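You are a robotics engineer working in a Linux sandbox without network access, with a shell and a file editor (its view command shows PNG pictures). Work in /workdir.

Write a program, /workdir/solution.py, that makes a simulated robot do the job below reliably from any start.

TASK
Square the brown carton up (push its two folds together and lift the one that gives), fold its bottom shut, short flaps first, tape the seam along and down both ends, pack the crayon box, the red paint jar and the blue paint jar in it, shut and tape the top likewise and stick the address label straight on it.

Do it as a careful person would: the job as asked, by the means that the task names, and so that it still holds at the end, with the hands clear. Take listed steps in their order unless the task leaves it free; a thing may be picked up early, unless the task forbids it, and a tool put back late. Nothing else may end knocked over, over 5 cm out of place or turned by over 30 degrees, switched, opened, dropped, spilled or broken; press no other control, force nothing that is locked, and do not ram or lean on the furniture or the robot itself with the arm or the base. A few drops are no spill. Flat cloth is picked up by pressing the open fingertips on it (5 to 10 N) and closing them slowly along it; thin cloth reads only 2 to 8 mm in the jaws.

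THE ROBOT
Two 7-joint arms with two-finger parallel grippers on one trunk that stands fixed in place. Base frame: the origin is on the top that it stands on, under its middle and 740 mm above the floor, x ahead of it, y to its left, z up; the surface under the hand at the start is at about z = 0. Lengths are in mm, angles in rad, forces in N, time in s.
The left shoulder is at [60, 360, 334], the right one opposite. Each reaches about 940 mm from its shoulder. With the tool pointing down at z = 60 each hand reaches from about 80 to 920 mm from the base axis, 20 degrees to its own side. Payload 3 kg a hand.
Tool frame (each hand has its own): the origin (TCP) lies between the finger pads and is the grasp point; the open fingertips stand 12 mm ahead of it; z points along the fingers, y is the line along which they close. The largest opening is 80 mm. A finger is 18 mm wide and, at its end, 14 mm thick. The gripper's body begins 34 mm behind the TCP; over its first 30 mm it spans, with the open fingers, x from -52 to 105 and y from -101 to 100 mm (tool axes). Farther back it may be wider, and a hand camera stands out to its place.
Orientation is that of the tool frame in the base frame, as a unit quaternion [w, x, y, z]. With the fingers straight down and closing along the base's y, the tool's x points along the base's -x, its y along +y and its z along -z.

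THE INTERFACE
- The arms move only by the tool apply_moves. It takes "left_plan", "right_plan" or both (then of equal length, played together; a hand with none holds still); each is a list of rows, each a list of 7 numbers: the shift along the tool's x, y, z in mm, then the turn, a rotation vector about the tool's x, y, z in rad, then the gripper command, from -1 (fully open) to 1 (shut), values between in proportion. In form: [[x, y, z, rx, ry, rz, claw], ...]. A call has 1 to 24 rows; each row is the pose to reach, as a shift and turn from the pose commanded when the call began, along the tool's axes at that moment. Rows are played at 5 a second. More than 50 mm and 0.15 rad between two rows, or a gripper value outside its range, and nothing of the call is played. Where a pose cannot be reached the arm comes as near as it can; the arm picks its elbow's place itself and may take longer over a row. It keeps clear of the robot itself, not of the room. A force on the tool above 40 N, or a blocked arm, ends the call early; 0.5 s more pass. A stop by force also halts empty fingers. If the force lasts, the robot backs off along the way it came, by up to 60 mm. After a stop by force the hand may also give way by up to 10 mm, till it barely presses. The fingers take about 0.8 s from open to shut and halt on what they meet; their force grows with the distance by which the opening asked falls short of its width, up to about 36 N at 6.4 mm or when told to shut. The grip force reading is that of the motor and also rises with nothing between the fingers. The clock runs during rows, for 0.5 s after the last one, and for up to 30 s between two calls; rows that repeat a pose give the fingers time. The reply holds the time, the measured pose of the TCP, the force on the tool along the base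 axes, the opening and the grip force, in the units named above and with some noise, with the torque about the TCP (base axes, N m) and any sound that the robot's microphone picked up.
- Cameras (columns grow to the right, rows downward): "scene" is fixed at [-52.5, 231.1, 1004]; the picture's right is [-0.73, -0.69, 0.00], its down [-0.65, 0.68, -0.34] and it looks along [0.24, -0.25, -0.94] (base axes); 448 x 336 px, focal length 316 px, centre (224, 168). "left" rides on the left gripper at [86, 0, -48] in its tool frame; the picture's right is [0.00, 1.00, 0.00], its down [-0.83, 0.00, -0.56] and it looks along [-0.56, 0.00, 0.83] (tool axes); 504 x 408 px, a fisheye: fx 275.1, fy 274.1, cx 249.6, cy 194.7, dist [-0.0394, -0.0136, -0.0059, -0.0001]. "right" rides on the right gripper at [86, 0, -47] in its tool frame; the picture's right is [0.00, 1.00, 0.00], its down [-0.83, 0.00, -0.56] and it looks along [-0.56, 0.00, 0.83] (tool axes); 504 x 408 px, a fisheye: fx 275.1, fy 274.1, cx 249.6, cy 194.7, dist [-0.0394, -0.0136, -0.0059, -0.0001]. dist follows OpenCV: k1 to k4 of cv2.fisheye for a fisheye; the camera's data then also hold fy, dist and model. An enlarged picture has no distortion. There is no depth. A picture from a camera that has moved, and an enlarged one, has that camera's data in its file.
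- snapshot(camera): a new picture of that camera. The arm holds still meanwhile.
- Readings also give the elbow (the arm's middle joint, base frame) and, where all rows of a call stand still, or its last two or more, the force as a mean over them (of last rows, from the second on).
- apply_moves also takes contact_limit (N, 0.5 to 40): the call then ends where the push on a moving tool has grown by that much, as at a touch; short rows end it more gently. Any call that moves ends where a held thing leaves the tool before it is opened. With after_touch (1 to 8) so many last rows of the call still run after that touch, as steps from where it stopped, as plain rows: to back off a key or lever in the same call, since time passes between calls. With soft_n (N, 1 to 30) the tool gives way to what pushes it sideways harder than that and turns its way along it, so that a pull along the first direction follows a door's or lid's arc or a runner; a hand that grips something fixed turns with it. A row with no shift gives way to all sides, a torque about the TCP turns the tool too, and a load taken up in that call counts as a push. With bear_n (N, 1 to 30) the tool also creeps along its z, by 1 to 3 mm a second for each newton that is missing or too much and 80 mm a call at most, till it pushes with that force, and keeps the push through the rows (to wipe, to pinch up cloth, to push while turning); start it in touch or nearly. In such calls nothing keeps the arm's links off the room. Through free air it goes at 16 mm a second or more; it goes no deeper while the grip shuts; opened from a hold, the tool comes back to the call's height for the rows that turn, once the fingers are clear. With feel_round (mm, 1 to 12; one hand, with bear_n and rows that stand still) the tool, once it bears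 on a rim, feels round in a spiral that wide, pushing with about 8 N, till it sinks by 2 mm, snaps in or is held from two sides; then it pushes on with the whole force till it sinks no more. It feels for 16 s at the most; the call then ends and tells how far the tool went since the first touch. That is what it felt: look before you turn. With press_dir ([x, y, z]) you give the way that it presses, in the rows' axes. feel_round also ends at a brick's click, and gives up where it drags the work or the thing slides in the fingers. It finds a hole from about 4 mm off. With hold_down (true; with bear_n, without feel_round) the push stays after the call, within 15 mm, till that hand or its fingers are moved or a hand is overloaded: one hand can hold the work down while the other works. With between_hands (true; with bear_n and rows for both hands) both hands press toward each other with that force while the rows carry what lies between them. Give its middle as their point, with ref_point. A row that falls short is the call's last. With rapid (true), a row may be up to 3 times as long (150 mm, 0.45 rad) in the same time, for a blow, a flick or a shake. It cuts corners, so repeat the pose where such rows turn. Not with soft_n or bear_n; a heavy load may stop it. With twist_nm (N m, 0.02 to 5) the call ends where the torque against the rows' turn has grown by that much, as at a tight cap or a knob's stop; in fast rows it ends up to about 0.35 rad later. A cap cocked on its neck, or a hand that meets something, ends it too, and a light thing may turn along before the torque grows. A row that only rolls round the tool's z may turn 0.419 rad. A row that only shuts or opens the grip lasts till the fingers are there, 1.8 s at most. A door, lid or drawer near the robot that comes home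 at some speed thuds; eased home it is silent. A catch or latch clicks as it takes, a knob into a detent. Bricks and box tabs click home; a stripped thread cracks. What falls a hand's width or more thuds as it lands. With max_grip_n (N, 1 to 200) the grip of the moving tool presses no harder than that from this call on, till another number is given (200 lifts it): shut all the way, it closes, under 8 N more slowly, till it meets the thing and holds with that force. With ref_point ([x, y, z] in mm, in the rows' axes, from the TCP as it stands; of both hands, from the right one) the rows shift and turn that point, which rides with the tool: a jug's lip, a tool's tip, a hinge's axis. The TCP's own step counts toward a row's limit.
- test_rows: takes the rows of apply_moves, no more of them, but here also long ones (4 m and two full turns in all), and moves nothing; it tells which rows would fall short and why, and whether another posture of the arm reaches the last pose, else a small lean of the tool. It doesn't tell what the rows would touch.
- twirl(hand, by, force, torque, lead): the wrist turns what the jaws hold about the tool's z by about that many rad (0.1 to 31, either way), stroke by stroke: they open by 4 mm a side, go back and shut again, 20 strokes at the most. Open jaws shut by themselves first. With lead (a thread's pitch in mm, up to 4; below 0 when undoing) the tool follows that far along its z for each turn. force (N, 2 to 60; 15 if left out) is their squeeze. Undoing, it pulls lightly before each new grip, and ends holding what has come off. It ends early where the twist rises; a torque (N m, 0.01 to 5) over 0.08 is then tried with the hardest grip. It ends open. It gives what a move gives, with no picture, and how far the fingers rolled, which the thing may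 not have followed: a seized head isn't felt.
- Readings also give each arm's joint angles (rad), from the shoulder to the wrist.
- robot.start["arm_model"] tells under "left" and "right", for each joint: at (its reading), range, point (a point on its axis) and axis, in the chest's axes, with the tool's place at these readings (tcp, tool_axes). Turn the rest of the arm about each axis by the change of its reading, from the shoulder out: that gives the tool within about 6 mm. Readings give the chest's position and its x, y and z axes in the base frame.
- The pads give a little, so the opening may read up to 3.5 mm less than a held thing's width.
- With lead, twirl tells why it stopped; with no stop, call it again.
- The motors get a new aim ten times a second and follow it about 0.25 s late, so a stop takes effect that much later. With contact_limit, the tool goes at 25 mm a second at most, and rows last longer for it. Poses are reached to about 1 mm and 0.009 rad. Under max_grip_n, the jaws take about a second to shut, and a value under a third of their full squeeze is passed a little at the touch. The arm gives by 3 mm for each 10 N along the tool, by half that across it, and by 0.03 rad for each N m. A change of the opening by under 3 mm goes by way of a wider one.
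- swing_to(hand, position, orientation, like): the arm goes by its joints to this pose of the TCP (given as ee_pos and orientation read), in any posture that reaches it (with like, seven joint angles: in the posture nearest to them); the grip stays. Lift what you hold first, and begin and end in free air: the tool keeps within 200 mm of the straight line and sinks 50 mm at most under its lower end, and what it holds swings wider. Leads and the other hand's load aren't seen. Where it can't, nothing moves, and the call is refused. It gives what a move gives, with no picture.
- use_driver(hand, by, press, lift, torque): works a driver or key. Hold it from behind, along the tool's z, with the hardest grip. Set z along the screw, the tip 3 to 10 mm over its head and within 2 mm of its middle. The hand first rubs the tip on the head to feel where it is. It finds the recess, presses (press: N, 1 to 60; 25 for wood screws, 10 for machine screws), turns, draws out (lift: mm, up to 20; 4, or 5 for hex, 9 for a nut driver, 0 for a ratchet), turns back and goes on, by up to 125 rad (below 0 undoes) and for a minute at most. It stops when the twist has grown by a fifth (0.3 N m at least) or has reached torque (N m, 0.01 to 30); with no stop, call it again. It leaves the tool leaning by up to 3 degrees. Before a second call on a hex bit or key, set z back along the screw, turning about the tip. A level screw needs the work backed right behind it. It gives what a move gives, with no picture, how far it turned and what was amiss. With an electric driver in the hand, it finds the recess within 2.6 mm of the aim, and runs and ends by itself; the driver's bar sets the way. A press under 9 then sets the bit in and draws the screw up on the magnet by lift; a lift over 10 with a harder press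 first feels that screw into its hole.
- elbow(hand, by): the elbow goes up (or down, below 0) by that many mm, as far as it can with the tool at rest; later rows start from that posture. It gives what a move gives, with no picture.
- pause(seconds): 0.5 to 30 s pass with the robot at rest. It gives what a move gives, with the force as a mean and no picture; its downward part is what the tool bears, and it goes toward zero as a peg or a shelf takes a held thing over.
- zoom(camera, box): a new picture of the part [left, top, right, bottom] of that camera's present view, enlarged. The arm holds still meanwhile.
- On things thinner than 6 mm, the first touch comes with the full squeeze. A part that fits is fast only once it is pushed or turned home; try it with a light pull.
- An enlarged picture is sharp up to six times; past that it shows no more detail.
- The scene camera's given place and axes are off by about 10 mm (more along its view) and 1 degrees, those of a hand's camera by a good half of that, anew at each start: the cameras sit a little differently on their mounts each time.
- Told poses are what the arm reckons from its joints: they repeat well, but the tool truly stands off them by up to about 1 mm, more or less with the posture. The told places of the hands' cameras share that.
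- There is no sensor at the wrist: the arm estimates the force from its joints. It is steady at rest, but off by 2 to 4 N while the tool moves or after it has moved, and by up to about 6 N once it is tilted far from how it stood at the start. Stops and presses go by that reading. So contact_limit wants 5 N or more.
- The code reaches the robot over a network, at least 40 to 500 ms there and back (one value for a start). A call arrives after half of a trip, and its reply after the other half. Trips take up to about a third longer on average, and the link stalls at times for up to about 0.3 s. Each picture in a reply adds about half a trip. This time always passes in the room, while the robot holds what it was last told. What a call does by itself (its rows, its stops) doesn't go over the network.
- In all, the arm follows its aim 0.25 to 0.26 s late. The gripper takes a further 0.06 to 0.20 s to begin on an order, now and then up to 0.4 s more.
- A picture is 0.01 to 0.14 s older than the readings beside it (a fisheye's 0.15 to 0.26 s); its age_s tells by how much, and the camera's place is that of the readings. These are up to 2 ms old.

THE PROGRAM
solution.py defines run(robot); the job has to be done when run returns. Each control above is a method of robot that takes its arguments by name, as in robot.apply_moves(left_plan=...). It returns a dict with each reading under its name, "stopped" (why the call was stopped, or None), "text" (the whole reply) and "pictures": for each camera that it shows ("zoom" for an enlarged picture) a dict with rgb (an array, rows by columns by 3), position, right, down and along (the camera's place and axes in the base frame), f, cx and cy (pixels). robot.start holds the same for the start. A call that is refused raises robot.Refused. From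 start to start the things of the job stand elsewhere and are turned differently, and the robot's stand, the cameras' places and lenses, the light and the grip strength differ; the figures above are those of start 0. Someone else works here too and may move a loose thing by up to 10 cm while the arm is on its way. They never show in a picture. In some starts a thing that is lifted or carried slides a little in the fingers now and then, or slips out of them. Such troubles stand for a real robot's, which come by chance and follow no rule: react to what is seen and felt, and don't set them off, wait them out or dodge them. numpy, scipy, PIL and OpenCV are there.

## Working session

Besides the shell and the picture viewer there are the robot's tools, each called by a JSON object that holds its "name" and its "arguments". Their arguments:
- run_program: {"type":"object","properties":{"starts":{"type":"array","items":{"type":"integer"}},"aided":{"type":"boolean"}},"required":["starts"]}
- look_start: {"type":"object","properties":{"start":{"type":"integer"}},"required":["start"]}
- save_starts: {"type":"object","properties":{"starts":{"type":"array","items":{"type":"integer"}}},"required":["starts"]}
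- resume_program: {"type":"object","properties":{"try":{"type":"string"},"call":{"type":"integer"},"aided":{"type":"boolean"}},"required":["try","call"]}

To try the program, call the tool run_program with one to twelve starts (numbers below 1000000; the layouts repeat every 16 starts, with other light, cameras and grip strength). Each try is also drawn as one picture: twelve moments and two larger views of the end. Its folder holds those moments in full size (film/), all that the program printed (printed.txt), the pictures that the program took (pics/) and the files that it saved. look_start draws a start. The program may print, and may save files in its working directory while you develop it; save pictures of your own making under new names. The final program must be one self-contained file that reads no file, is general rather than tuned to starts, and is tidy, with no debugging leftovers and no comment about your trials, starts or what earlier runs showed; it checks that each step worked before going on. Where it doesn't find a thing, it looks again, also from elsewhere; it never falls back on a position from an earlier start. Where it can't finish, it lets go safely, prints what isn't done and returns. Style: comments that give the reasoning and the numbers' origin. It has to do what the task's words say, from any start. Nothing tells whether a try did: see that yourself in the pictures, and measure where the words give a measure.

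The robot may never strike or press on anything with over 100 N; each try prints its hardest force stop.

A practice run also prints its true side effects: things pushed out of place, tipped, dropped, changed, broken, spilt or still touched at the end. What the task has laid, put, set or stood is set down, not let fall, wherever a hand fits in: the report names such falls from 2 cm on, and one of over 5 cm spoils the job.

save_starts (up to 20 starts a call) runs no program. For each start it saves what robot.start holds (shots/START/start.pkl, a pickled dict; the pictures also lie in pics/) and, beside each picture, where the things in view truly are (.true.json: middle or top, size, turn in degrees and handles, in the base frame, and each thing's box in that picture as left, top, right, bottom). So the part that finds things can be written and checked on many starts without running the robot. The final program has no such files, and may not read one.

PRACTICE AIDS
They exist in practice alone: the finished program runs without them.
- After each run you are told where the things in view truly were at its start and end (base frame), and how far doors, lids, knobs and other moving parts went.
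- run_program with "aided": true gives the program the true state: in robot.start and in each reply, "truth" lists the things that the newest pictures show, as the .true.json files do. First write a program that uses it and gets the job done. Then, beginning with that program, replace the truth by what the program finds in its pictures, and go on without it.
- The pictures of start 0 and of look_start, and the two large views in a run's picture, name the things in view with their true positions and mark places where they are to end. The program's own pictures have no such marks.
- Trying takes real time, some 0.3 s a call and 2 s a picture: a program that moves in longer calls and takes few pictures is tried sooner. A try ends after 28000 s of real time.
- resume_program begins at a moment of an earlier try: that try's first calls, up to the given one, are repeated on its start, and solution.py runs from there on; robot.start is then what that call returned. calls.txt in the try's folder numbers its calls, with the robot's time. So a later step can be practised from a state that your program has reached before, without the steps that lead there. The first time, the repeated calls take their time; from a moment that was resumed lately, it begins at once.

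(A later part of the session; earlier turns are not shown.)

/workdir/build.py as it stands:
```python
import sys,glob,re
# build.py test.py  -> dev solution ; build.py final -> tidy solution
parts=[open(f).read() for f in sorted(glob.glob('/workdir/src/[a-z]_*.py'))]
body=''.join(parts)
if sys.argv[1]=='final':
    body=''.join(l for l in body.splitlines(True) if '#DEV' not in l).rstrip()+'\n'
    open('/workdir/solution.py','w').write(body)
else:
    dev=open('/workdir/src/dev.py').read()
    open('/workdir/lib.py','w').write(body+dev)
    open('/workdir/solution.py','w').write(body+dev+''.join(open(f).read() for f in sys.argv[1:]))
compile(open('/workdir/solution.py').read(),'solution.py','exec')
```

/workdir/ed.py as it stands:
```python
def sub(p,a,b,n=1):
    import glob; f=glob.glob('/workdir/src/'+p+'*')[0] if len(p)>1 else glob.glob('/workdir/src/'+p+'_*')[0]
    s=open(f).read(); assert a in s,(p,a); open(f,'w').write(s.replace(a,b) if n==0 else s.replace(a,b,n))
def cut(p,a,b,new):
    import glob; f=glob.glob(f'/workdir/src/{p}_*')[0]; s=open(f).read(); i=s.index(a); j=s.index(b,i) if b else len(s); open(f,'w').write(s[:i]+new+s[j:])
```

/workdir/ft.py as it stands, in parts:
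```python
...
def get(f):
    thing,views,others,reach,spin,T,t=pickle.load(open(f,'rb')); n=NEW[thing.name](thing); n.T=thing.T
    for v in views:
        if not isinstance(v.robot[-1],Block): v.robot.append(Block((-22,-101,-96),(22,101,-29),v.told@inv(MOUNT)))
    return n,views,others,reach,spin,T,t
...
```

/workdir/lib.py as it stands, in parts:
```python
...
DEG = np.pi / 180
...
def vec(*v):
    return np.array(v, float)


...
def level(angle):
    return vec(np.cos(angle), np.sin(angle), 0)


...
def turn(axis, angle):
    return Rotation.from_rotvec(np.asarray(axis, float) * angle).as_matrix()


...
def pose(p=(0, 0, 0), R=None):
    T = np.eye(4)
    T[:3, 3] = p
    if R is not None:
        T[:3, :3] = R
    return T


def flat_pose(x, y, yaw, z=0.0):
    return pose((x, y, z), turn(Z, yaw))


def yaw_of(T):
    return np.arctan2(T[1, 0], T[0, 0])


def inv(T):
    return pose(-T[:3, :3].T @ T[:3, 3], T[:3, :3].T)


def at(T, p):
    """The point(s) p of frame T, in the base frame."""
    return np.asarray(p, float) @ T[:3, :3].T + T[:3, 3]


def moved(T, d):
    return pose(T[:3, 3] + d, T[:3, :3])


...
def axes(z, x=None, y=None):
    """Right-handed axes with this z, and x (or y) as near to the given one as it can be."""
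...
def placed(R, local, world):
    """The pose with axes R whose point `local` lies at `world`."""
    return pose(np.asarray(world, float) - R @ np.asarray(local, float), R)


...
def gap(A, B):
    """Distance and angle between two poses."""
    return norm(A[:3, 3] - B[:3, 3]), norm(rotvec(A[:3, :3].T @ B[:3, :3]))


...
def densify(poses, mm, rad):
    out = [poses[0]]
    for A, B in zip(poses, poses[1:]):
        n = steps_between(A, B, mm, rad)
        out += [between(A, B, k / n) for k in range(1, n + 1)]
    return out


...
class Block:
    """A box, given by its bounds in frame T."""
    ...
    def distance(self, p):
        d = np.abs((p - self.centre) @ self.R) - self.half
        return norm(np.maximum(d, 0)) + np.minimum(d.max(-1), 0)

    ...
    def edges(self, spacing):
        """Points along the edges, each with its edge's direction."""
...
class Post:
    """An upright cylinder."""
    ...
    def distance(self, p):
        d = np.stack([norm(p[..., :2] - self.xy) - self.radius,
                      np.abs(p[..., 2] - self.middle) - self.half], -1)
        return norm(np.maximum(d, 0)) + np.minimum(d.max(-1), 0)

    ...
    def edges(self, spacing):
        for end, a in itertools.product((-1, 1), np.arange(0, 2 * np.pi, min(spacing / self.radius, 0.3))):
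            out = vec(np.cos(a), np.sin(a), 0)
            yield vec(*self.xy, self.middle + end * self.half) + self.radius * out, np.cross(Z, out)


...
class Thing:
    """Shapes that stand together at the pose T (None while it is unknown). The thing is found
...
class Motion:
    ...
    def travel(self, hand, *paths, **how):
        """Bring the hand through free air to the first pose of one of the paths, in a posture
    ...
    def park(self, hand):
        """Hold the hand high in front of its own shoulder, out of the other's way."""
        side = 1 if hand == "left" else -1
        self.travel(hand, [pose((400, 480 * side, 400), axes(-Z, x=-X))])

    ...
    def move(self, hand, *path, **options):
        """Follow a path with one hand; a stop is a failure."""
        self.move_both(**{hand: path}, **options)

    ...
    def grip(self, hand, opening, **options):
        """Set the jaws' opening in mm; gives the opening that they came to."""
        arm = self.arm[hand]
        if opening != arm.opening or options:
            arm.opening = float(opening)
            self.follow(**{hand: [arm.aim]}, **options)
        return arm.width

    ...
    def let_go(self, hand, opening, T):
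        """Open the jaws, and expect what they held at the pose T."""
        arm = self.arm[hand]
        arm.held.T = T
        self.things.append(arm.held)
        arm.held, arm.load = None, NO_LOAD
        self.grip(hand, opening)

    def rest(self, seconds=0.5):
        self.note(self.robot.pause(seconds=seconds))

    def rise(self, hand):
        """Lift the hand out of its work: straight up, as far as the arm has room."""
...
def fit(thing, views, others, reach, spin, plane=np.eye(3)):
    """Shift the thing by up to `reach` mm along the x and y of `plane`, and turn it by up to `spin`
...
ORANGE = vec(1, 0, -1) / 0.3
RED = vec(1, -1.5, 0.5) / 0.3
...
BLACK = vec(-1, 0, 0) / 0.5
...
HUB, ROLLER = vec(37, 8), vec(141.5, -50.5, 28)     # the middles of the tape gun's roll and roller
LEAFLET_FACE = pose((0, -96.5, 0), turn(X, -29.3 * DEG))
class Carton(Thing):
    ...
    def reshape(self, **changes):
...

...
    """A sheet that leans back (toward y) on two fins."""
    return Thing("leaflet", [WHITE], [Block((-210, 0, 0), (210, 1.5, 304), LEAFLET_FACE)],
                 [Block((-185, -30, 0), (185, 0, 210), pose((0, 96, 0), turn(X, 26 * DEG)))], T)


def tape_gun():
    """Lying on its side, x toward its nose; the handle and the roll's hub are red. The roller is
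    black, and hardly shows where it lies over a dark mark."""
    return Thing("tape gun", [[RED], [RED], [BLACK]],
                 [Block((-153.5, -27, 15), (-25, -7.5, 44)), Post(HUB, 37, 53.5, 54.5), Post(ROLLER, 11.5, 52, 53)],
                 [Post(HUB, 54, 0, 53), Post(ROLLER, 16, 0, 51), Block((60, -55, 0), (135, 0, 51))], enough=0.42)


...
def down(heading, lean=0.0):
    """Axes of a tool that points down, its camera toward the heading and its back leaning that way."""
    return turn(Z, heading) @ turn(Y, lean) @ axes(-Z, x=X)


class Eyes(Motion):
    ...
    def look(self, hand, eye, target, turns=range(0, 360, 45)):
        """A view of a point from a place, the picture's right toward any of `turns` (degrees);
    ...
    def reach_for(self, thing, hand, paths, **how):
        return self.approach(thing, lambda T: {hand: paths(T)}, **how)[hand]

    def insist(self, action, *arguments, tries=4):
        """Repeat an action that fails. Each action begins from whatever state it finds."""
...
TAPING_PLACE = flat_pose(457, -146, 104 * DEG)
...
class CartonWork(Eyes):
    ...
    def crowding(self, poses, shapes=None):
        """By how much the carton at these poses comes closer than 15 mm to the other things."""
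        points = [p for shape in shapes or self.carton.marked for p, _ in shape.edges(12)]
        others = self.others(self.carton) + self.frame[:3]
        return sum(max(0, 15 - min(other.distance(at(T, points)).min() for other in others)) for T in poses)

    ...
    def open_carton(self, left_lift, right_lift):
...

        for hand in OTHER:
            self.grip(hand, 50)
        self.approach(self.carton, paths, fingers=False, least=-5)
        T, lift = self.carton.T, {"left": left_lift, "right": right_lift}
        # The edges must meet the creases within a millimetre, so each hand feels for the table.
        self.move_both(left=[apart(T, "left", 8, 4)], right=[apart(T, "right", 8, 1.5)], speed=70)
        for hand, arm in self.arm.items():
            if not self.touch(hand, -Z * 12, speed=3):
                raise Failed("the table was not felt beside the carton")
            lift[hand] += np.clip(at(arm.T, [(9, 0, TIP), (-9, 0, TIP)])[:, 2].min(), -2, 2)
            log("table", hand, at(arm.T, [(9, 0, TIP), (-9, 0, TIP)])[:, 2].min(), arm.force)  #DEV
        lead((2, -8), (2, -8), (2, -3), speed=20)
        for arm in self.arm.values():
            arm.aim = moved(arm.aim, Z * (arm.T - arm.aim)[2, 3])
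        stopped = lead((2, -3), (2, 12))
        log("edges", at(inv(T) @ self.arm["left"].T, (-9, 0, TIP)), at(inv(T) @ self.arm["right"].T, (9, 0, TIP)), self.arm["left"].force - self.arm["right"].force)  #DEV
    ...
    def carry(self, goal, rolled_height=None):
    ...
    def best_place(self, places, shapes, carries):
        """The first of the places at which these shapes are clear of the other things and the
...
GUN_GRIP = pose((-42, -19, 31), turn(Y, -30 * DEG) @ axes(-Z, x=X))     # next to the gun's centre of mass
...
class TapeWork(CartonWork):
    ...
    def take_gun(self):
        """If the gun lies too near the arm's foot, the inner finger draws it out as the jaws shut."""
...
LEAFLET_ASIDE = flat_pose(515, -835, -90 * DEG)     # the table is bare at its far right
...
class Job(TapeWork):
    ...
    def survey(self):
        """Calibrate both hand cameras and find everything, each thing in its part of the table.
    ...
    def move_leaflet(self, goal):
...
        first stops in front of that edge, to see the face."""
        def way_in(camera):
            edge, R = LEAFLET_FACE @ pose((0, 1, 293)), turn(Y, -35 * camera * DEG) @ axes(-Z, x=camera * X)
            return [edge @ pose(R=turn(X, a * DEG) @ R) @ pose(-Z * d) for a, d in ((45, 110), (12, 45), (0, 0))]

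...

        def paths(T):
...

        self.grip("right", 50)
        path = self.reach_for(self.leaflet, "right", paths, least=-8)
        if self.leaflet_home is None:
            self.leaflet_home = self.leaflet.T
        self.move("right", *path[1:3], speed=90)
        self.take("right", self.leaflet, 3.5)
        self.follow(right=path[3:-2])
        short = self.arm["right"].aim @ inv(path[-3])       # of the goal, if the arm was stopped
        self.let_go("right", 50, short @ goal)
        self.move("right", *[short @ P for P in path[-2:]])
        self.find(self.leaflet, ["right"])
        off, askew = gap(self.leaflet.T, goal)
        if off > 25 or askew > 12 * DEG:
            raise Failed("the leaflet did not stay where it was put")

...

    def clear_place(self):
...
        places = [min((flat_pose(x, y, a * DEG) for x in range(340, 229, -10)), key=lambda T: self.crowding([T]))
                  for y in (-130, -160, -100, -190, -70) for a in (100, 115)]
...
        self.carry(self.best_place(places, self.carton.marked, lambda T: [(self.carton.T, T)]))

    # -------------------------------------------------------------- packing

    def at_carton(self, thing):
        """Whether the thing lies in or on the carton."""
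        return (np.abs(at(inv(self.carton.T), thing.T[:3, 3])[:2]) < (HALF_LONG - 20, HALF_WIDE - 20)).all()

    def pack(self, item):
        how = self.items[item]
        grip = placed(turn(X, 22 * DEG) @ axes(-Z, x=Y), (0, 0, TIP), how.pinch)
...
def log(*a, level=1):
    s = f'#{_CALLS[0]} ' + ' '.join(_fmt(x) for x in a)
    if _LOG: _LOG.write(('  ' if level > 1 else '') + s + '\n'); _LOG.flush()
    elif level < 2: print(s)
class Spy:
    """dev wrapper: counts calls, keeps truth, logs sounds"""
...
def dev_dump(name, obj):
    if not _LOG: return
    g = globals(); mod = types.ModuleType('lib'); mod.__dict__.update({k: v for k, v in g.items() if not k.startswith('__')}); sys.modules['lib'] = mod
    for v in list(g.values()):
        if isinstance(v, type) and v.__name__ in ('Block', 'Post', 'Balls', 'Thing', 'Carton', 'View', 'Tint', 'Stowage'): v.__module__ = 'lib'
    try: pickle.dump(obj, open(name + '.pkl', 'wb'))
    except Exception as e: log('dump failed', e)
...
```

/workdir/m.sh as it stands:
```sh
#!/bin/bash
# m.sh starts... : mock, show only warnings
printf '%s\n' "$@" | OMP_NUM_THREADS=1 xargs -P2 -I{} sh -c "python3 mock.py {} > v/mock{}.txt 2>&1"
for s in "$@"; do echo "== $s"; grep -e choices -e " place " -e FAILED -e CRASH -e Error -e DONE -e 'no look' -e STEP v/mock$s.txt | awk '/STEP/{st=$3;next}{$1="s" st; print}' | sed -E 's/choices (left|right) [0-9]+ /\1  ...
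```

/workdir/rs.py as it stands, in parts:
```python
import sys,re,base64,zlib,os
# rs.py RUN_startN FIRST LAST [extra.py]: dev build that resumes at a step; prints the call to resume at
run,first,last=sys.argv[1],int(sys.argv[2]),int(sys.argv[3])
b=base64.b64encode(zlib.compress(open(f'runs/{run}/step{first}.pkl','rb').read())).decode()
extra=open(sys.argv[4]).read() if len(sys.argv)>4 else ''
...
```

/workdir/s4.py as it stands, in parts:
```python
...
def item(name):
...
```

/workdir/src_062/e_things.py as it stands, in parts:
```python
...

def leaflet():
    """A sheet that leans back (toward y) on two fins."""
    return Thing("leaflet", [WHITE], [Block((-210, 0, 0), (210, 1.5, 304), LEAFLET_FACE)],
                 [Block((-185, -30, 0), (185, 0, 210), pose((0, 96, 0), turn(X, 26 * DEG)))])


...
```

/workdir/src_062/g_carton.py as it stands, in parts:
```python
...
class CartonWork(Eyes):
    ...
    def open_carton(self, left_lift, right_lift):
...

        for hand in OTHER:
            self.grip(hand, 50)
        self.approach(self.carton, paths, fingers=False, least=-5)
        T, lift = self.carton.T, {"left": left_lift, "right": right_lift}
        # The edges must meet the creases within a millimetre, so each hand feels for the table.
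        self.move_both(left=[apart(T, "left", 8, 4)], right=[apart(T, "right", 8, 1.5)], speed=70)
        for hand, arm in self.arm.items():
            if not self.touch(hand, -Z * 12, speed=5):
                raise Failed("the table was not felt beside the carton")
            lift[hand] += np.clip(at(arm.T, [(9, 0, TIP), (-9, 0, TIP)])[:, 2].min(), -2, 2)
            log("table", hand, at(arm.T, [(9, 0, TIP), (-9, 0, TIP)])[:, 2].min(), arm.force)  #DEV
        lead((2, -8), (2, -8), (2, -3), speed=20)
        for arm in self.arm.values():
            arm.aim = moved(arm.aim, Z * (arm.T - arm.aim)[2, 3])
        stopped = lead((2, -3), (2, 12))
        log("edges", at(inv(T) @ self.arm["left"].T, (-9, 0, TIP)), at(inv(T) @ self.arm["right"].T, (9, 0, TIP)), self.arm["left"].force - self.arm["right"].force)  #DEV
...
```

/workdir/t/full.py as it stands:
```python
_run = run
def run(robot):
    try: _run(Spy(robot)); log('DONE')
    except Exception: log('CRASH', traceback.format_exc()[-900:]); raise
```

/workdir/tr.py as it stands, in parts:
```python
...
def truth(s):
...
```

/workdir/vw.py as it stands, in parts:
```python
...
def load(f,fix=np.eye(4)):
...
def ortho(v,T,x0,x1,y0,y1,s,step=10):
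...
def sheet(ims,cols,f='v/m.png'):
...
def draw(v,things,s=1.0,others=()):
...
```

```bash
cd /workdir; cat > /tmp/e1.py <<'EOF'
from ed import *
cut('i','        """Pinch the leaflet\'s upper edge and carry','        self.grip("right", 50)\n        path = self.reach_for(self.leaflet','''        """Pinch the leaflet's upper edge and carry it just above the table. On its way in, the hand
        first stops in front of that edge, to see the face."""
        def way_in(camera):
            edge, R = LEAFLET_FACE @ pose((0, 1, 293)), turn(Y, -35 * camera * DEG) @ axes(-Z, x=camera * X)
            return [edge @ pose(R=turn(X, a * DEG) @ R) @ pose(-Z * d) for a, d in ((45, 110), (12, 45), (0, 0))]

        def lifting(T, way):
            return [T @ P for P in way] + [moved(T @ way[-1], Z * 4)]

        def paths(T):
            return [lifting(T, way_in(camera)) + lifting(goal, way_in(camera))[::-1] for camera in (1, -1)]

''')
cut('i','    def clear_place(self):','    # -------------------------------------------------------------- packing','''    def clear_place(self):
        """Take the carton toward the robot, off the leaflet's place and off its way there."""
        lane = [leaflet(T) for T in densify([LEAFLET_ASIDE, self.leaflet_home], 60, 1)]
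        self.things += lane
        places = [min((flat_pose(x, y, a * DEG) for x in range(340, 229, -10)), key=lambda T: self.crowding([T]))
                  for y in (-130, -160, -100, -190, -70) for a in (100, 115)]
        del self.things[-len(lane):]
        outline = at(inv(self.carton.T), self.carton.edges(12)[0])
        places = [T for T in places if all(passing.distance(at(T, outline)).min() > 10 for passing in lane)]
        self.carry(self.best_place(places, self.carton.marked, lambda T: [(self.carton.T, T)]))

''')
sub('e','def leaflet():','def leaflet(T=None):')
sub('e','pose((0, 96, 0), turn(X, 26 * DEG)))])','pose((0, 96, 0), turn(X, 26 * DEG)))], T)')
sub('g','-Z * 12, speed=5)','-Z * 12, speed=3)')
EOF
PYTHONPATH=. python3 /tmp/e1.py
cat > t/lf.py <<'EOF'
def run(robot):
    job = Job(Spy(robot))
    job.survey(); job.insist(job.move_leaflet, LEAFLET_ASIDE)
    job.carton.T = TAPING_PLACE; job.carton.reshape(quarters=0, walls=90, short=90, long=90, lower=90)
    job.park('right')
    log('STEP', 17); job.insist(job.clear_place); log('STEP', 18); job.insist(job.return_leaflet); log('DONE')
EOF
python3 build.py t/lf.py; ls shots | tr '\n' ' '; time ./m.sh 0 1 2 3 4 5 6 7 8 9 10 11 12 13 14 15
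```

```text
0 1 10 11 12 13 14 15 2 3 4 5 6 7 8 9 == 0
s17 place [310.0 -130.0] 100.0 6;s18 DONE;
== 1
s17 place [320.0 -130.0] 100.0 -3.29;s17 place [310.0 -160.0] 100.0 6;s18 DONE;
== 2
s17 place [300.0 -130.0] 100.0 6;s18 DONE;
== 3
s17 place [280.0 -130.0] 100.0 6;s18 DONE;
== 4
s17 place [300.0 -130.0] 100.0 6;s18 DONE;
== 5
s17 place [310.0 -130.0] 100.0 0.62;s17 place [300.0 -160.0] 100.0 6;s18 DONE;
== 6
s17 place [300.0 -130.0] 100.0 6;s18 DONE;
== 7
s17 place [290.0 -130.0] 100.0 6;s18 DONE;
== 8
s17 place [300.0 -130.0] 100.0 6;s18 DONE;
== 9
s17 place [300.0 -130.0] 100.0 6;s18 DONE;
== 10
s17 place [300.0 -190.0] 100.0 6;s18 DONE;
== 11
s17 place [290.0 -130.0] 100.0 6;s18 DONE;
== 12
s17 place [230.0 -130.0] 115.0 -13.9;s17 right ();s17 place [230.0 -100.0] 100.0 -99;s17 place [230.0 -100.0] 115.0 -11.7;s17 place [300.0 -190.0] 100.0 6;s18 DONE;
== 13
s17 place [290.0 -130.0] 100.0 6;s18 DONE;
== 14
s17 place [300.0 -130.0] 100.0 6;s18 DONE;
== 15
s17 place [310.0 -130.0] 100.0 2.16;s17 place [300.0 -160.0] 100.0 6;s18 DONE;
real	1m13.637s
user	2m16.742s
sys	0m2.330s
```

```bash
cd /workdir; ls runs/062_start135 runs/062_start135/pics | tr '\n' ' ' | tail -c 1500; cat sp.py; cat vw.py; cat mont.py
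```

```text
ft.png 000_right.json 000_right.png 000_scene.json 000_scene.png 006_right.json 006_right.png 011_right.json 011_right.png 014_right.json 014_right.png 018_right.json 018_right.png 022_left.json 022_left.png 030_left.json 030_left.png 035_left.json 035_left.png 039_left.json 039_left.png 046_right.json 046_right.png 055_right.json 055_right.png 060_left.json 060_left.png 069_left.json 069_left.png 078_left.json 078_left.png 084_left.json 084_left.png 085_right.json 085_right.png 119_left.json 119_left.png 120_right.json 120_right.png 135_left.json 135_left.png 136_right.json 136_right.png 142_left.json 142_left.png 143_right.json 143_right.png 149_left.json 149_left.png 150_right.json 150_right.png 163_right.json 163_right.png 168_right.json 168_right.png 180_left.json 180_left.png 185_right.json 185_right.png 187_right.json 187_right.png 190_right.json 190_right.png 193_right.json 193_right.png 201_right.json 201_right.png 205_right.json 205_right.png 216_right.json 216_right.png 229_right.json 229_right.png 233_left.json 233_left.png 238_right.json 238_right.png 251_left.json 251_left.png 252_right.json 252_right.png 265_left.json 265_left.png 266_right.json 266_right.png 280_left.json 280_left.png 281_right.json 281_right.png 291_left.json 291_left.png 292_right.json 292_right.png 301_left.json 301_left.png 309_left.json 309_left.png 310_right.json 310_right.png 313_left.json 313_left.png 320_right.json 320_right.png 326_left.json 326_left.png 332_right.json 332_right.png import sys,pickle
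from ft import *
def show(files,cols=4,s=0.7):
    ims=[]
    for f in files:
        thing,views,others,reach,spin,T,t=get(f); thing.T=fit(thing,views,others,reach,spin)[0]
        for v in views[:4]:
            im=draw(v,[thing],s,others); cv2.putText(im,f.split('/',1)[1][4:-4],(4,14),0,.45,(0,255,255)); ims.append(im)
    sheet(ims,cols)
if __name__=='__main__': show(sys.argv[3:],int(sys.argv[1]),float(sys.argv[2]))
from lib import *
import json,glob,time
def load(f,fix=np.eye(4)):
    d=json.load(open(f[:-4]+'.json')); d['rgb']=cv2.imread(f)[:,:,::-1]; return View(d,fix)
def ortho(v,T,x0,x1,y0,y1,s,step=10):
    xs=np.arange(x0,x1,1/s); ys=np.arange(y1,y0,-1/s)
    im=v.colour(grid(T,xs,ys)).clip(0,255).astype(np.uint8)[:,:,::-1].copy(); o=im.copy()
    if step:
        for x in range(int(np.ceil(x0/step))*step,int(x1),step):
            u=int(round((x-x0)*s)); cv2.line(o,(u,0),(u,9999),(0,255,0),1)
        for y in range(int(np.ceil(y0/step))*step,int(y1),step):
            u=int(round((y1-y)*s)); cv2.line(o,(0,u),(9999,u),(0,255,0),1)
        im=cv2.addWeighted(im,.75,o,.25,0)
        for x in range(int(np.ceil(x0/step))*step,int(x1),step): cv2.putText(im,str(x),(int((x-x0)*s)+1,10),0,.35,(255,255,255))
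        for y in range(int(np.ceil(y0/step))*step,int(y1),step): cv2.putText(im,str(y),(0,int((y1-y)*s)-1),0,.35,(255,255,255))
    return im
def sheet(ims,cols,f='v/m.png'):
    h=max(i.shape[0] for i in ims); w=max(i.shape[1] for i in ims); rows=-(-len(ims)//cols)
    o=np.zeros((rows*h,cols*w,3),np.uint8)
    for k,i in enumerate(ims): o[k//cols*h:k//cols*h+i.shape[0],k%cols*w:k%cols*w+i.shape[1]]=i if i.ndim==3 else i[...,None]
    cv2.imwrite(f,o)
def draw(v,things,s=1.0,others=()):
    im=cv2.resize(v.rgb[:,:,::-1],None,fx=s,fy=s,interpolation=cv2.INTER_CUBIC)
    for t in things:
        o=Outline(t,v,[u for u in list(things)+list(others) if u is not t])
        if not len(o.points): continue
        for p,c in zip(v.pixel(o.points),np.max([o.contrast(np.eye(4)[None],d)[0] for d in (2,2+t.size()/80)],0)):
            cv2.circle(im,tuple((((p+.5)*s-.5)*16).round().astype(int)),16,(0,255,0) if c>.5 else (255,0,255),-1,cv2.LINE_AA,4)
    return im
import sys,cv2,numpy as np,glob,os
# mont.py out cols scale files...
out,cols,sc=sys.argv[1],int(sys.argv[2]),float(sys.argv[3])
ims=[]
for f in sys.argv[4:]:
    im=cv2.imread(f); im=cv2.resize(im,None,fx=sc,fy=sc,interpolation=cv2.INTER_CUBIC if sc>1 else cv2.INTER_AREA)
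    cv2.putText(im,os.path.basename(f)[:-4],(4,14),0,0.45,(0,255,255),1); ims.append(im)
h=max(i.shape[0] for i in ims); w=max(i.shape[1] for i in ims)
rows=(len(ims)+cols-1)//cols
M=np.zeros((rows*h,cols*w,3),np.uint8)
for k,i in enumerate(ims): M[k//cols*h:k//cols*h+i.shape[0],k%cols*w:k%cols*w+i.shape[1]]=i
cv2.imwrite(out,M)
```

```bash
cd /workdir; P=runs/062_start135/pics; python3 mont.py v/m.png 3 0.8 $P/291_left.png $P/301_left.png $P/309_left.png $P/313_left.png $P/320_right.png $P/332_right.png
```

```text
(no output)
```

View /workdir/v/m.png

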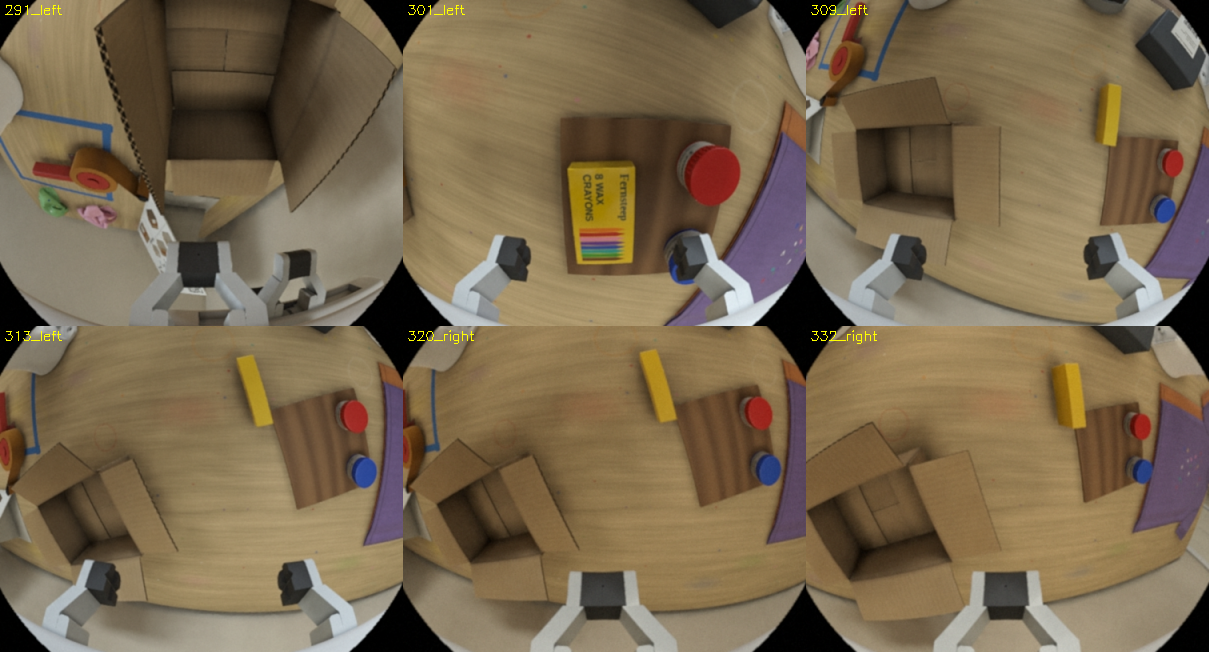

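```bash
cd /workdir; python3 lg.py 058_start105 1 390 440 | cut -c1-200 | head -24; cat > t/x1.py <<'EOF'
def shots(self, hand, name, p, eyes):
    vs = []
    for e in eyes:
        vs += self.look(hand, vec(*p[:2], 0) + e, vec(*p[:2], 20))
    log('TRUTH', name, {k: v for k, v in self.robot.truth.items() if k in ('jars', 'red tape gun')})
    dev_dump('shots_' + name, (vs, copy.deepcopy(self.robot.truth), self.things))
def pack(self, item):
    if 'box' in item.name:
        self.park('left'); self.take_gun()
        G = lambda a, z: flat_pose(330, -560, 10 * DEG, z) @ pose(R=turn(X, a * DEG)) @ GUN_GRIP
        self.travel('right', *[[G(a, z)] for a in (-105, 105) for z in (140, 170)])
        log('gun', self.arm['right'].T @ inv(GUN_GRIP))
        self.let_go('right', 80, flat_pose(330, -560, 10 * DEG)); self.rest(2); self.rise('right')
        shots(self, 'right', 'gun', (330, -560), [(0, 130, 340), (100, -80, 340), (-60, -100, 340), (30, 0, 220)])
        self.park('right')
        return
    self.grip('left', 72)
    goal = vec(480, 90, 45) if 'red' in item.name else vec(330, 20, 45)
    def paths(T):
        out = []
        for a in range(0, 360, 45):
            G = pose(at(T, (0, 0, 25)), down(a * DEG, 20 * DEG)); H = pose(goal, down(a * DEG, -55 * DEG))
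            out.append([moved(G, Z * 90), G, moved(G, Z * 70), moved(H, Z * 70), moved(H, -Z * 8)])
        return out
    path = self.reach_for(item, 'left', paths, skip=[item, self.board], least=-3)
    self.move('left', *path[:2], speed=80); log('w', self.grip('left', 0))
    self.move('left', *path[2:], speed=100); self.grip('left', 72); self.move('left', path[3]); self.rest(3)
    item.T = pose((*goal[:2], 0))
    shots(self, 'left', item.name[:3], goal, [(0, 130, 340), (30, -100, 340), (-100, 0, 340), (-20, 40, 180)])
Job.pack = pack
EOF
python3 rs.py 062_start135 8 10 t/x1.py
```

```text
== runs/058_start105
395 s TEXT heard: thud
396 s swing right [612.4 -491.3 309.7] q [1.25 -0.99 -1.59 2.56 -0.14 -0.17 0.58] off 0.78 stopped (right hand): the held thing left the tool
397 s lost? 0.00
398 s FAILED the tape gun slipped out of the fingers tape > lay_tape > travel > go_to > swing > check_hold
400 s spot tape gun 16 sup 0.00 [638.7 -467.6] 80.8 moved 11.1
400 s spot tape gun 130 sup 0.38 [675.3 -578.6] 97.4 moved 127.8
408 s spot tape gun 200 sup 0.07 [699.6 -576.4] 79.8 moved 135.1
415 s spot tape gun 200 sup 0.06 [700.1 -575.6] 79.8 moved 134.7
417 s choices left 0 ()
417 s no look left [520.0 -524.9 347.4]
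420 s spot tape gun 200 sup 0.15 [695.2 -561.6] 84.4 moved 120.0
426 s spot tape gun 200 sup 0.37 [673.8 -561.3] 97.3 moved 111.0
433 s spot tape gun 200 sup 0.06 [715.2 -667.7] 97.4 moved 225.1
435 s choices left 0 ()
435 s no look left [520.0 -589.9 347.4]
438 s spot tape gun 200 sup 0.16 [697.3 -562.2] 82.1 moved 121.6
439 s choices left 117 (17 other0@(0, 15)/1)
call 255
```

{"name": "resume_program", "arguments": {"try": "062_start135", "call": 255, "aided": true}}

```text
start 135: the program ran to its end; ended at 1054 s after 213 calls; force stops 0; side effects: none; picture: runs/063_start135/film.png
truly, at the start (base frame, mm): crayon box middle [348.0, 145.0, 17.0], turned 21.0 degrees; brown carton inside top [81.0, -87.0, 74.0], turned -88.0 degrees; paint jar middle [278.0, 213.0, 26.0], turned 18.0 degrees; paint jar middle [364.0, 241.0, 26.0], turned 18.0 degrees; address label middle [27.0, 177.0, 75.0], turned -113.0 degrees; carton leaflet middle [492.0, -173.0, 133.0], turned -92.0 degrees; purple painting shirt middle [370.0, 541.0, 6.0], its own corners (two of the hem, then the upper outer ends) [[203.0, 310.0, 8.0], [536.0, 310.0, 3.0], [622.0, 655.0, 3.0], [118.0, 655.0, 8.0]], the middle of its top edge [370.0, 744.0, 6.0], 100% lying open; orange painting shirt middle [330.0, 541.0, 2.0], its own corners (two of the hem, then the upper outer ends) [[163.0, 310.0, 2.0], [497.0, 310.0, 2.0], [582.0, 656.0, 2.0], [78.0, 656.0, 3.0]], the middle of its top edge [330.0, 744.0, 2.0], 100% lying open
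truly, at the end (base frame, mm): brown carton middle [510.0, -204.0, 50.0], turned -71.0 degrees; crayon box middle [348.0, 145.0, 17.0], turned 21.0 degrees; brown carton inside top [442.0, -227.0, 8.0], turned -71.0 degrees; paint jar middle [378.0, 173.0, 48.0], turned 10.0 degrees; paint jar middle [364.0, 241.0, 26.0], turned 18.0 degrees; address label middle [27.0, 177.0, 75.0], turned -113.0 degrees; goods board middle [335.0, 184.0, 3.0], turned 18.0 degrees; brown carton right top flap middle [485.0, -355.0, 103.0], turned to -76.3 degrees (shut 90.0, open 0.0); red tape gun middle [470.0, -511.0, 87.0], turned -38.0 degrees; brown carton left top flap middle [398.0, -96.0, 102.0], turned to -78.1 degrees (shut 90.0, open 0.0); brown carton back top flap middle [347.0, -257.0, 120.0], turned to -52.0 degrees (shut 90.0, open 0.0); label feeder middle [62.0, 162.0, 38.0], turned -113.0 degrees; brown carton right wall middle [475.0, -322.0, 50.0], turned to 90.8 degrees (shut 90.0, open 0.0); brown carton left wall middle [409.0, -129.0, 50.0], turned to 90.8 degrees (shut 90.0, open 0.0); brown carton back wall middle [374.0, -248.0, 50.0], turned to 89.2 degrees (shut 90.0, open 0.0); brown carton front top flap middle [537.0, -195.0, 120.0], turned to -51.6 degrees (shut 90.0, open 0.0)
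truly, parts that move: brown carton back top flap turns from 90 (shut) to 0 (open) degrees: 0 at the start, -100.7 to 1.8 on the way, -52 at the end; brown carton front top flap turns from 90 (shut) to 0 (open) degrees: 0 at the start, -99.8 to 1.2 on the way, -51.6 at the end; brown carton left top flap turns from 90 (shut) to 0 (open) degrees: 0 at the start, -148 to 0.5 on the way, -78.1 at the end; brown carton back wall turns from 90 (shut) to 0 (open) degrees: 178 at the start, 45 to 178 on the way, 89.2 at the end; brown carton back bottom flap turns from 90 (shut) to 0 (open) degrees: 0 at the start, 0 to 90.4 on the way, 90 at the end; brown carton left wall turns from 90 (shut) to 0 (open) degrees: 2 at the start, 2 to 135 on the way, 90.8 at the end; brown carton left bottom flap turns from 90 (shut) to 0 (open) degrees: 0 at the start, 0 to 150.4 on the way, 89.9 at the end; brown carton right top flap turns from 90 (shut) to 0 (open) degrees: -76.3 at the start, -76.3 to -76.3 on the way, -76.3 at the end
Trying again, as a move was stopped (stopped in row 15 (left hand): the held thing left the tool; the commanded pose is now the measured one).
Trying again, as the red paint jar was never where the hands came to it.
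Trying again, as the red paint jar was never where the hands came to it.
```

```bash
cd /workdir; python3 lg.py 063_start135 1 | cut -c1-330 | head -24; cat > v1.py <<'EOF'
import sys,pickle
from vw import *
ims=[]
for f in sys.argv[2:]:
    vs,tr,things=pickle.load(open(f,'rb'))
    ims+=[cv2.resize(v.rgb[:,:,::-1],None,fx=float(sys.argv[1]),fy=float(sys.argv[1])) for v in vs]
sheet(ims,4)
EOF
python3 v1.py 0.7 runs/063_start135/shots_*.pkl; ls runs/058_start105/pics | tail -12 | tr '\n' ' '
```

```text
== runs/063_start135
2 s8 STEP 8 pack the crayon box clock 0 real 0 cpu 1
9 s8 spot tape gun 16 sup 0.83 [249.8 -551.2] 9.27 moved 0.36 ERR [2.05 -1.17] 0.73 z 29.0
12 s8 take tape gun 21.9
13 s8 hub 0.97 [-0.50 -2.00 0.75]
14 s8 held tape gun [2.70 -1.95 28.5] 10.0 0 w 21.9
21 s8 gun [[0.98 0.05 0.17 329.7] [0.17 -0.26 -0.95 -559.7] [-0.00 0.97 -0.26 169.9] [0.00 0.00 0.00 1.00]]
37 s8 TRUTH gun {'red tape gun': {'name': 'red tape gun', 'centre': [470.0, -511.0, 87.0], 'size': [307.0, 125.0, 58.0], 'yaw': -38.0, 'tilt': 90, 'foot_top_z': [-69.0, 243.0], 'handles': [[431.0, -481.0, 168.0]], 'call': 37}, 'jars': [
39 s9 STEP 9 pack the red paint jar clock 709.6 real 104 cpu 7
44 s9 spot red paint jar 16 sup 0.96 [277.8 210.8] 0.00 moved 2.25 ERR [0.24 2.21] 18.0 z 26.0
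46 s9 w 46.9
47 s9 rows left t 726.9 [440.2 114.3 113.1] err [-39.8 24.3 76.1] 0.26 F [1.50 0.00 0.50] w 0.00 q [-1.52 -0.39 1.98 2.56 1.65 0.93 0.68] row 15 (left hand): the held thing left the tool
47 s9 FAILED a move was stopped (row 15 (left hand): the held thing left the tool pack > move > move_both
52 s9 spot red paint jar 16 sup 0.00 [269.8 190.8] 0.00 moved 21.5 ERR [94.2 50.2] 18.0 z 26.0
52 s9 spot red paint jar 130 sup 0.57 [392.5 183.4] 0.00 moved 118.0 ERR [-14.5 -10.4] 10.0 z 48.0
57 s9 spot red paint jar 200 sup 0.94 [385.9 165.6] 0.00 moved 117.2 ERR [-7.95 7.38] 10.0 z 48.0
64 s9 spot red paint jar 16 sup 0.48 [386.9 183.9] 0.00 moved 18.3 ERR [-8.95 -10.9] 10.0 z 48.0
64 s9 spot red paint jar 130 sup 0.29 [405.5 201.3] 0.00 moved 40.6 ERR [-27.5 -28.3] 10.0 z 48.0
70 s9 spot red paint jar 200 sup 0.86 [385.2 168.3] 0.00 moved 2.79 ERR [-7.22 4.69] 10.0 z 48.0
75 s9 spot red paint jar 16 sup 0.50 [386.5 184.1] 0.00 moved 15.8 ERR [-8.47 -11.1] 10.0 z 48.0
75 s9 spot red paint jar 130 sup 0.27 [406.9 200.1] 0.00 moved 38.5 ERR [-28.9 -27.1] 10.0 z 48.0
81 s9 spot red paint jar 200 sup 0.90 [385.0 168.6] 0.00 moved 0.35 ERR [-6.97 4.44] 10.0 z 48.0
86 s9 spot red paint jar 16 sup 0.46 [387.2 183.8] 0.00 moved 15.4 ERR [-9.22 -10.8] 10.0 z 48.0
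86 s9 spot red paint jar 130 sup 0.32 [406.4 203.8] 0.00 moved 41.3 ERR [-28.4 -30.8] 10.0 z 48.0
588_right.json 588_right.png 596_left.json 596_left.png 604_right.json 604_right.png 609_right.json 609_right.png 618_left.json 618_left.png 627_right.json 627_right.png 
```

View /workdir/v/m.png

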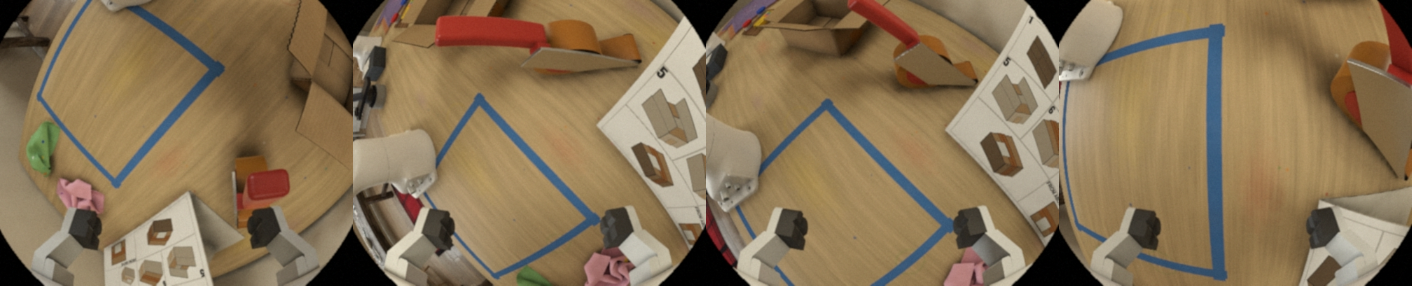

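```bash
cd /workdir; cat ft.py | head -40; cat > g1.py <<'EOF'
import pickle,sys
from vw import *
vs,tr,things=pickle.load(open('runs/063_start135/shots_gun.pkl','rb'))
others=[t for t in things if t.name!='tape gun']
def gunB():
    return Thing("tape gun", [[RED], [ORANGE]], [Block((-153.5, -27, 15), (-25, -7.5, 44)), Post(HUB, 54, 4, 53)],
                 [Post(ROLLER, 16, 0, 51), Block((60, -55, 0), (135, 0, 51)), Block((-25,-50,0),(90,10,3))], enough=0.42)
def lying(t,R,place):
    pts=np.array([p for s in t.marked+t.plain for p,_ in s.edges(10)])@R.T
    return pose(vec(*place)-(*pts.mean(0)[:2],pts[:,2].min()),R)
rests=[np.eye(3),turn(Y,48*DEG)@turn(X,-90*DEG),turn(Y,-22*DEG)@turn(X,-90*DEG),turn(Y,-7*DEG)@turn(X,90*DEG),turn(X,np.pi)]
if __name__=='__main__':
  ims=[]
  for pair in ((0,1),(1,2)):
    res=[]
    for R in rests:
        g=gunB(); g.T=lying(g,R,(330,-560,0)); t0=time.time()
        T,s=fit(g,[vs[k] for k in pair],others,260,np.pi); res.append((s,T)); print(pair,round(s,2),T[:3,3],round(yaw_of(T)/DEG),round(time.time()-t0))
    g.T=max(res,key=lambda r:r[0])[1]; ims+=[draw(vs[k],[g],.7,others) for k in pair]
  sheet(ims,4)
EOF
python3 build.py t/full.py; python3 g1.py
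```

```text
import sys,pickle,os
os.environ['OMP_NUM_THREADS']='1'
from vw import *
from multiprocessing import Pool
NEW={'carton':lambda t:Carton(**t.shape),'leaflet':lambda t:leaflet(),'tape gun':lambda t:tape_gun(),'label':lambda t:label(),'goods board':lambda t:goods_board(),'crayon box':lambda t:crayon_box(),'red paint jar':lambda t:jar(t.name,RED),'blue paint jar':lambda t:jar(t.name,BLUE)}
MOUNT=pose((86,0,-47.5),axes(vec(-.56,0,.83),x=Y))
def get(f):
    thing,views,others,reach,spin,T,t=pickle.load(open(f,'rb')); n=NEW[thing.name](thing); n.T=thing.T
    for v in views:
        if not isinstance(v.robot[-1],Block): v.robot.append(Block((-22,-101,-96),(22,101,-29),v.told@inv(MOUNT)))
    return n,views,others,reach,spin,T,t
def one(f):
    cv2.setNumThreads(1)
    thing,views,others,reach,spin,T0,t=get(f); t0=time.time()
    T,s=fit(thing,views,others,reach,spin); dt=time.time()-t0
    e=''
    if t:
        flat=thing.name=='carton' and thing.shape['walls']<10
        e=at(inv(T),t.get('mid',t['centre']))+X*70*flat
        if thing.name=='carton' and not flat and 'mid' not in t:
            e[0]-=70*np.cos(thing.shape['walls']*DEG)
            if abs(e[1])>40: e[1]-=(2+70*np.sin(thing.shape['walls']*DEG))*np.sign(e[1])
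        e=f"{e[0]:.0f},{e[1]:.0f},{wrap(t['yaw']-yaw_of(T)/DEG,90):.1f}"
    rng=np.random.default_rng(0); false=(0,0,0); wide=[]
    for k in range(N):
        thing.T=moved(T,level(rng.uniform(0,6.3))*rng.uniform(30,100))@flat_pose(0,0,rng.uniform(-.3,.3))
        F,sf=fit(thing,views,others,16,6*DEG*bool(spin)); false=max(false,(round(sf,2),round(gap(F,T)[0]),round(gap(F,T)[1]/DEG))) if gap(F,T)[0]>5 or gap(F,T)[1]>.05 else false
        if k<NW:
            F,sf=fit(thing,views,others,130,45*DEG*bool(spin))
            if gap(F,T)[0]>5: wide.append(f'{gap(F,T)[0]:.0f}@{sf:.2f}')
    return f"{f.split('/')[1][9:]}/{f.split('/')[2][4:-4]} {s:.2f} e{e} f{false[0]:.2f}/{false[1]}/{false[2]} {' '.join(wide)}"
if __name__=='__main__':
    N,NW=int(sys.argv[1]),int(sys.argv[2])
    fs=sorted(sys.argv[3:],key=lambda f:(f.split('/')[1],int(f.split('spot')[1].split('_')[0])))
    print(' | '.join(Pool(2).map(one,fs,1)))
(0, 1) 0.15 [ 507.34 -484.86    0.  ] -77 6
(0, 1) 0.46 [ 441.45 -526.95  100.32] -38 6
(0, 1) 0.02 [ 312.87 -600.8    50.55] -88 5
(0, 1) 0.25 [ 249.12 -572.82   52.04] 94 5
(0, 1) 0.15 [ 252.86 -521.83   53.  ] 113 4
(1, 2) 0.27 [ 480.18 -474.48    0.  ] -68 6
(1, 2) 0.47 [ 439.72 -530.54  100.32] -41 5
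(1, 2) 0.07 [ 302.07 -712.43   50.55] 91 4
(1, 2) 0.14 [ 251.58 -568.13   52.04] 90 6
(1, 2) 0.01 [ 526.49 -446.19   53.  ] -95 4
```

View /workdir/v/m.png

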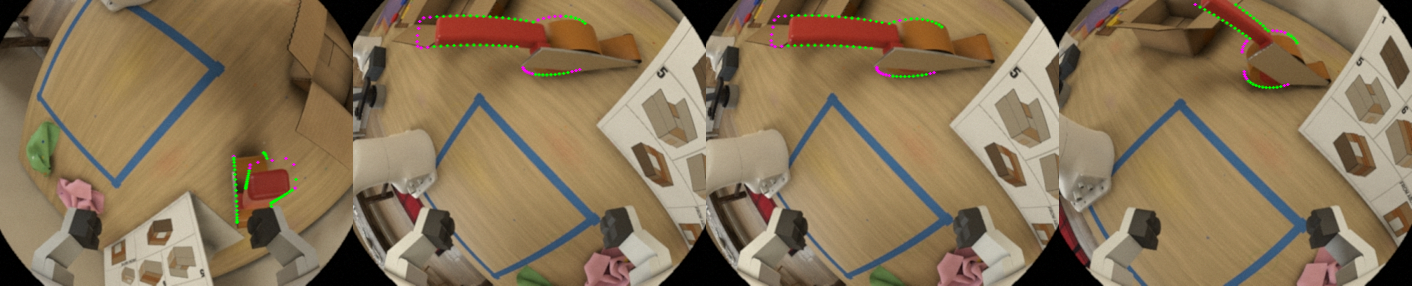

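```bash
cd /workdir; cat > g2.py <<'EOF'
from g1 import *
import glob
T=pose((441,-529,87),turn(Z,-38*DEG)@rests[1])
T=placed(turn(Z,-38*DEG)@rests[1],(0,0,29),(470,-511,87))
th,views,o,r,s,Tg,t=pickle.load(open(glob.glob('runs/063_start135/spot9_tap*')[0],'rb'))
ims=[ortho(views[0],Tg@pose(Z*z),-170,170,-80,80,1.7,20) for z in (2,50)]+[ortho(vs[k],T,-170,170,-80,80,1.7,20) for k in (2,3)]
sheet(ims,2)
EOF
python3 g2.py
```

```text
(no output)
```

View /workdir/v/m.png

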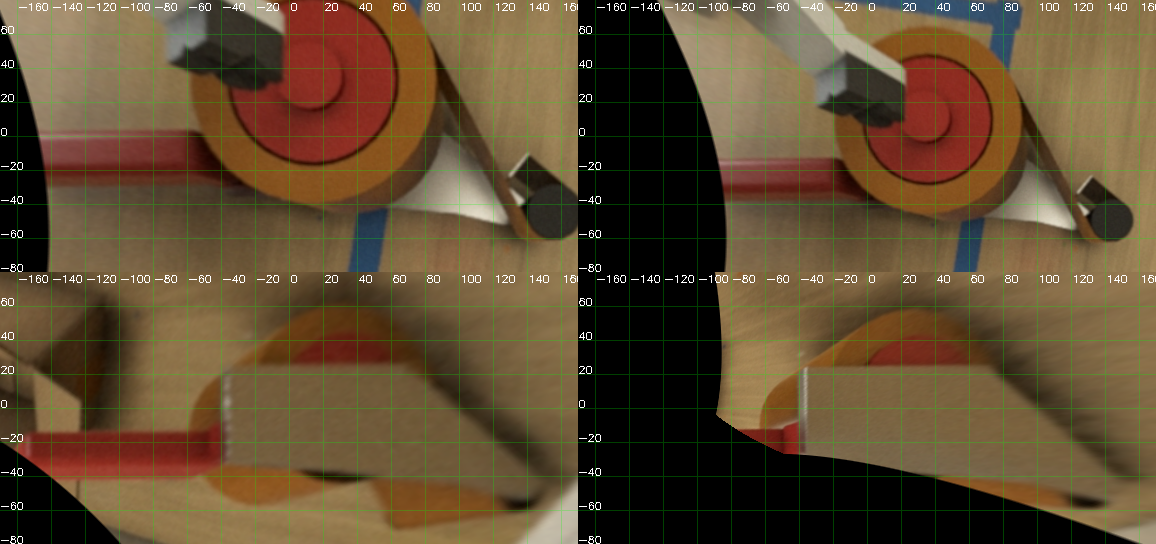

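```bash
cd /workdir; cat > g3.py <<'EOF'
from ft import *
import ft,glob
def plain(): return [Post(ROLLER, 14, 0, 51), Block((-85, -8, 0), (0, 14, 51), flat_pose(*ROLLER[:2], -48 * DEG)), Block((-39, -35, 0), (80, 25, 3))]
H=Block((-153.5, -27, 15), (-25, -7.5, 44))
def C(): return Thing("tape gun", [[RED], [ORANGE], [BLACK]], [H, Post(HUB, 54, 5, 53), Post(ROLLER, 11.5, 52, 53)], plain())
def two(f):
    cv2.setNumThreads(1)
    thing,views,others,reach,spin,T0,t=get(f); out=[]
    for g in (tape_gun(),C()):
        g.T=thing.T; T,s=fit(g,views,others,reach,spin); rng=np.random.default_rng(0); fs=0
        for k in range(4):
            g.T=moved(T0,level(rng.uniform(0,6.3))*rng.uniform(30,100))@flat_pose(0,0,rng.uniform(-.3,.3))
            F,sf=fit(g,views,others,16,6*DEG)
            if gap(F,T0)[0]>8: fs=max(fs,sf)
        D=inv(T0)@T; out.append((s,fs,*D[:2,3],yaw_of(D)/DEG,*(at(inv(T),t['centre'])[:2] if t else (np.nan,)*2)))
    return out
if __name__=='__main__':
    fs=sorted(glob.glob('runs/056*/spot*tap16.pkl')+glob.glob('runs/062*/spot*tap16.pkl')+glob.glob('runs/059*/spot*tap16.pkl'))
    r=np.array(Pool(2).map(two,fs,1)); ok=r[:,0,0]>.45; print(len(fs),ok.sum())
    for k in (0,1): print(np.nanpercentile(r[ok,k],[0,5,50,95,100],axis=0).T)
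    for f,x in zip(fs,r):
        if min(x[:,0])<.55: print(f[5:],x[0,0].round(2),x[1,:5])
EOF
python3 g3.py
```

```text
132 127
[[ 0.52  0.57  0.83  0.84  0.91]
 [ 0.02  0.03  0.1   0.4   0.51]
 [ 0.    0.    0.    0.    0.  ]
 [ 0.    0.    0.    0.    0.  ]
 [-0.   -0.   -0.    0.    0.  ]
 [-1.88 -1.38  0.77  1.95  2.68]
 [-2.8  -1.95 -0.24  1.48  2.38]]
[[  0.44   0.58   0.82   0.84   0.93]
 [  0.03   0.04   0.08   0.17   0.38]
 [-10.17  -2.68   0.15   1.51   2.42]
 [ -2.73  -1.98  -0.31   1.97   3.04]
 [ -1.26  -0.91   0.15   1.57   4.59]
 [ -2.17  -1.75   0.84   2.46   3.08]
 [ -3.16  -2.32  -0.79   2.14   2.87]]
056_start3/spot128_tap16.pkl 0.52 [ 0.59  0.03 -2.13  0.03  0.31]
056_start3/spot137_tap16.pkl 0.52 [ 0.45  0.04 -2.46 -0.07  1.59]
056_start3/spot146_tap16.pkl 0.52 [ 0.44  0.04 -2.59  0.26  1.44]
056_start3/spot416_tap16.pkl 0.54 [ 0.44  0.03  1.2  -0.56  0.22]
059_start116/spot403_tap16.pkl 0.09 [  0.14   0.17 -12.22  17.74   7.41]
059_start118/spot403_tap16.pkl 0.4 [ 0.5   0.21  0.08  0.25 -0.07]
059_start118/spot422_tap16.pkl 0.38 [ 0.42  0.67  1.69  3.93 -1.76]
059_start118/spot472_tap16.pkl 0.12 [ 0.15  0.83 -4.6   9.51  6.48]
059_start125/spot126_tap16.pkl 0.56 [ 0.53  0.08 -2.89  0.34  1.27]
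062_start131/spot127_tap16.pkl 0.53 [ 0.57  0.03 -1.55  0.22  1.43]
062_start132/spot426_tap16.pkl 0.04 [ 0.09  0.8   3.85 -2.23 -1.16]
```

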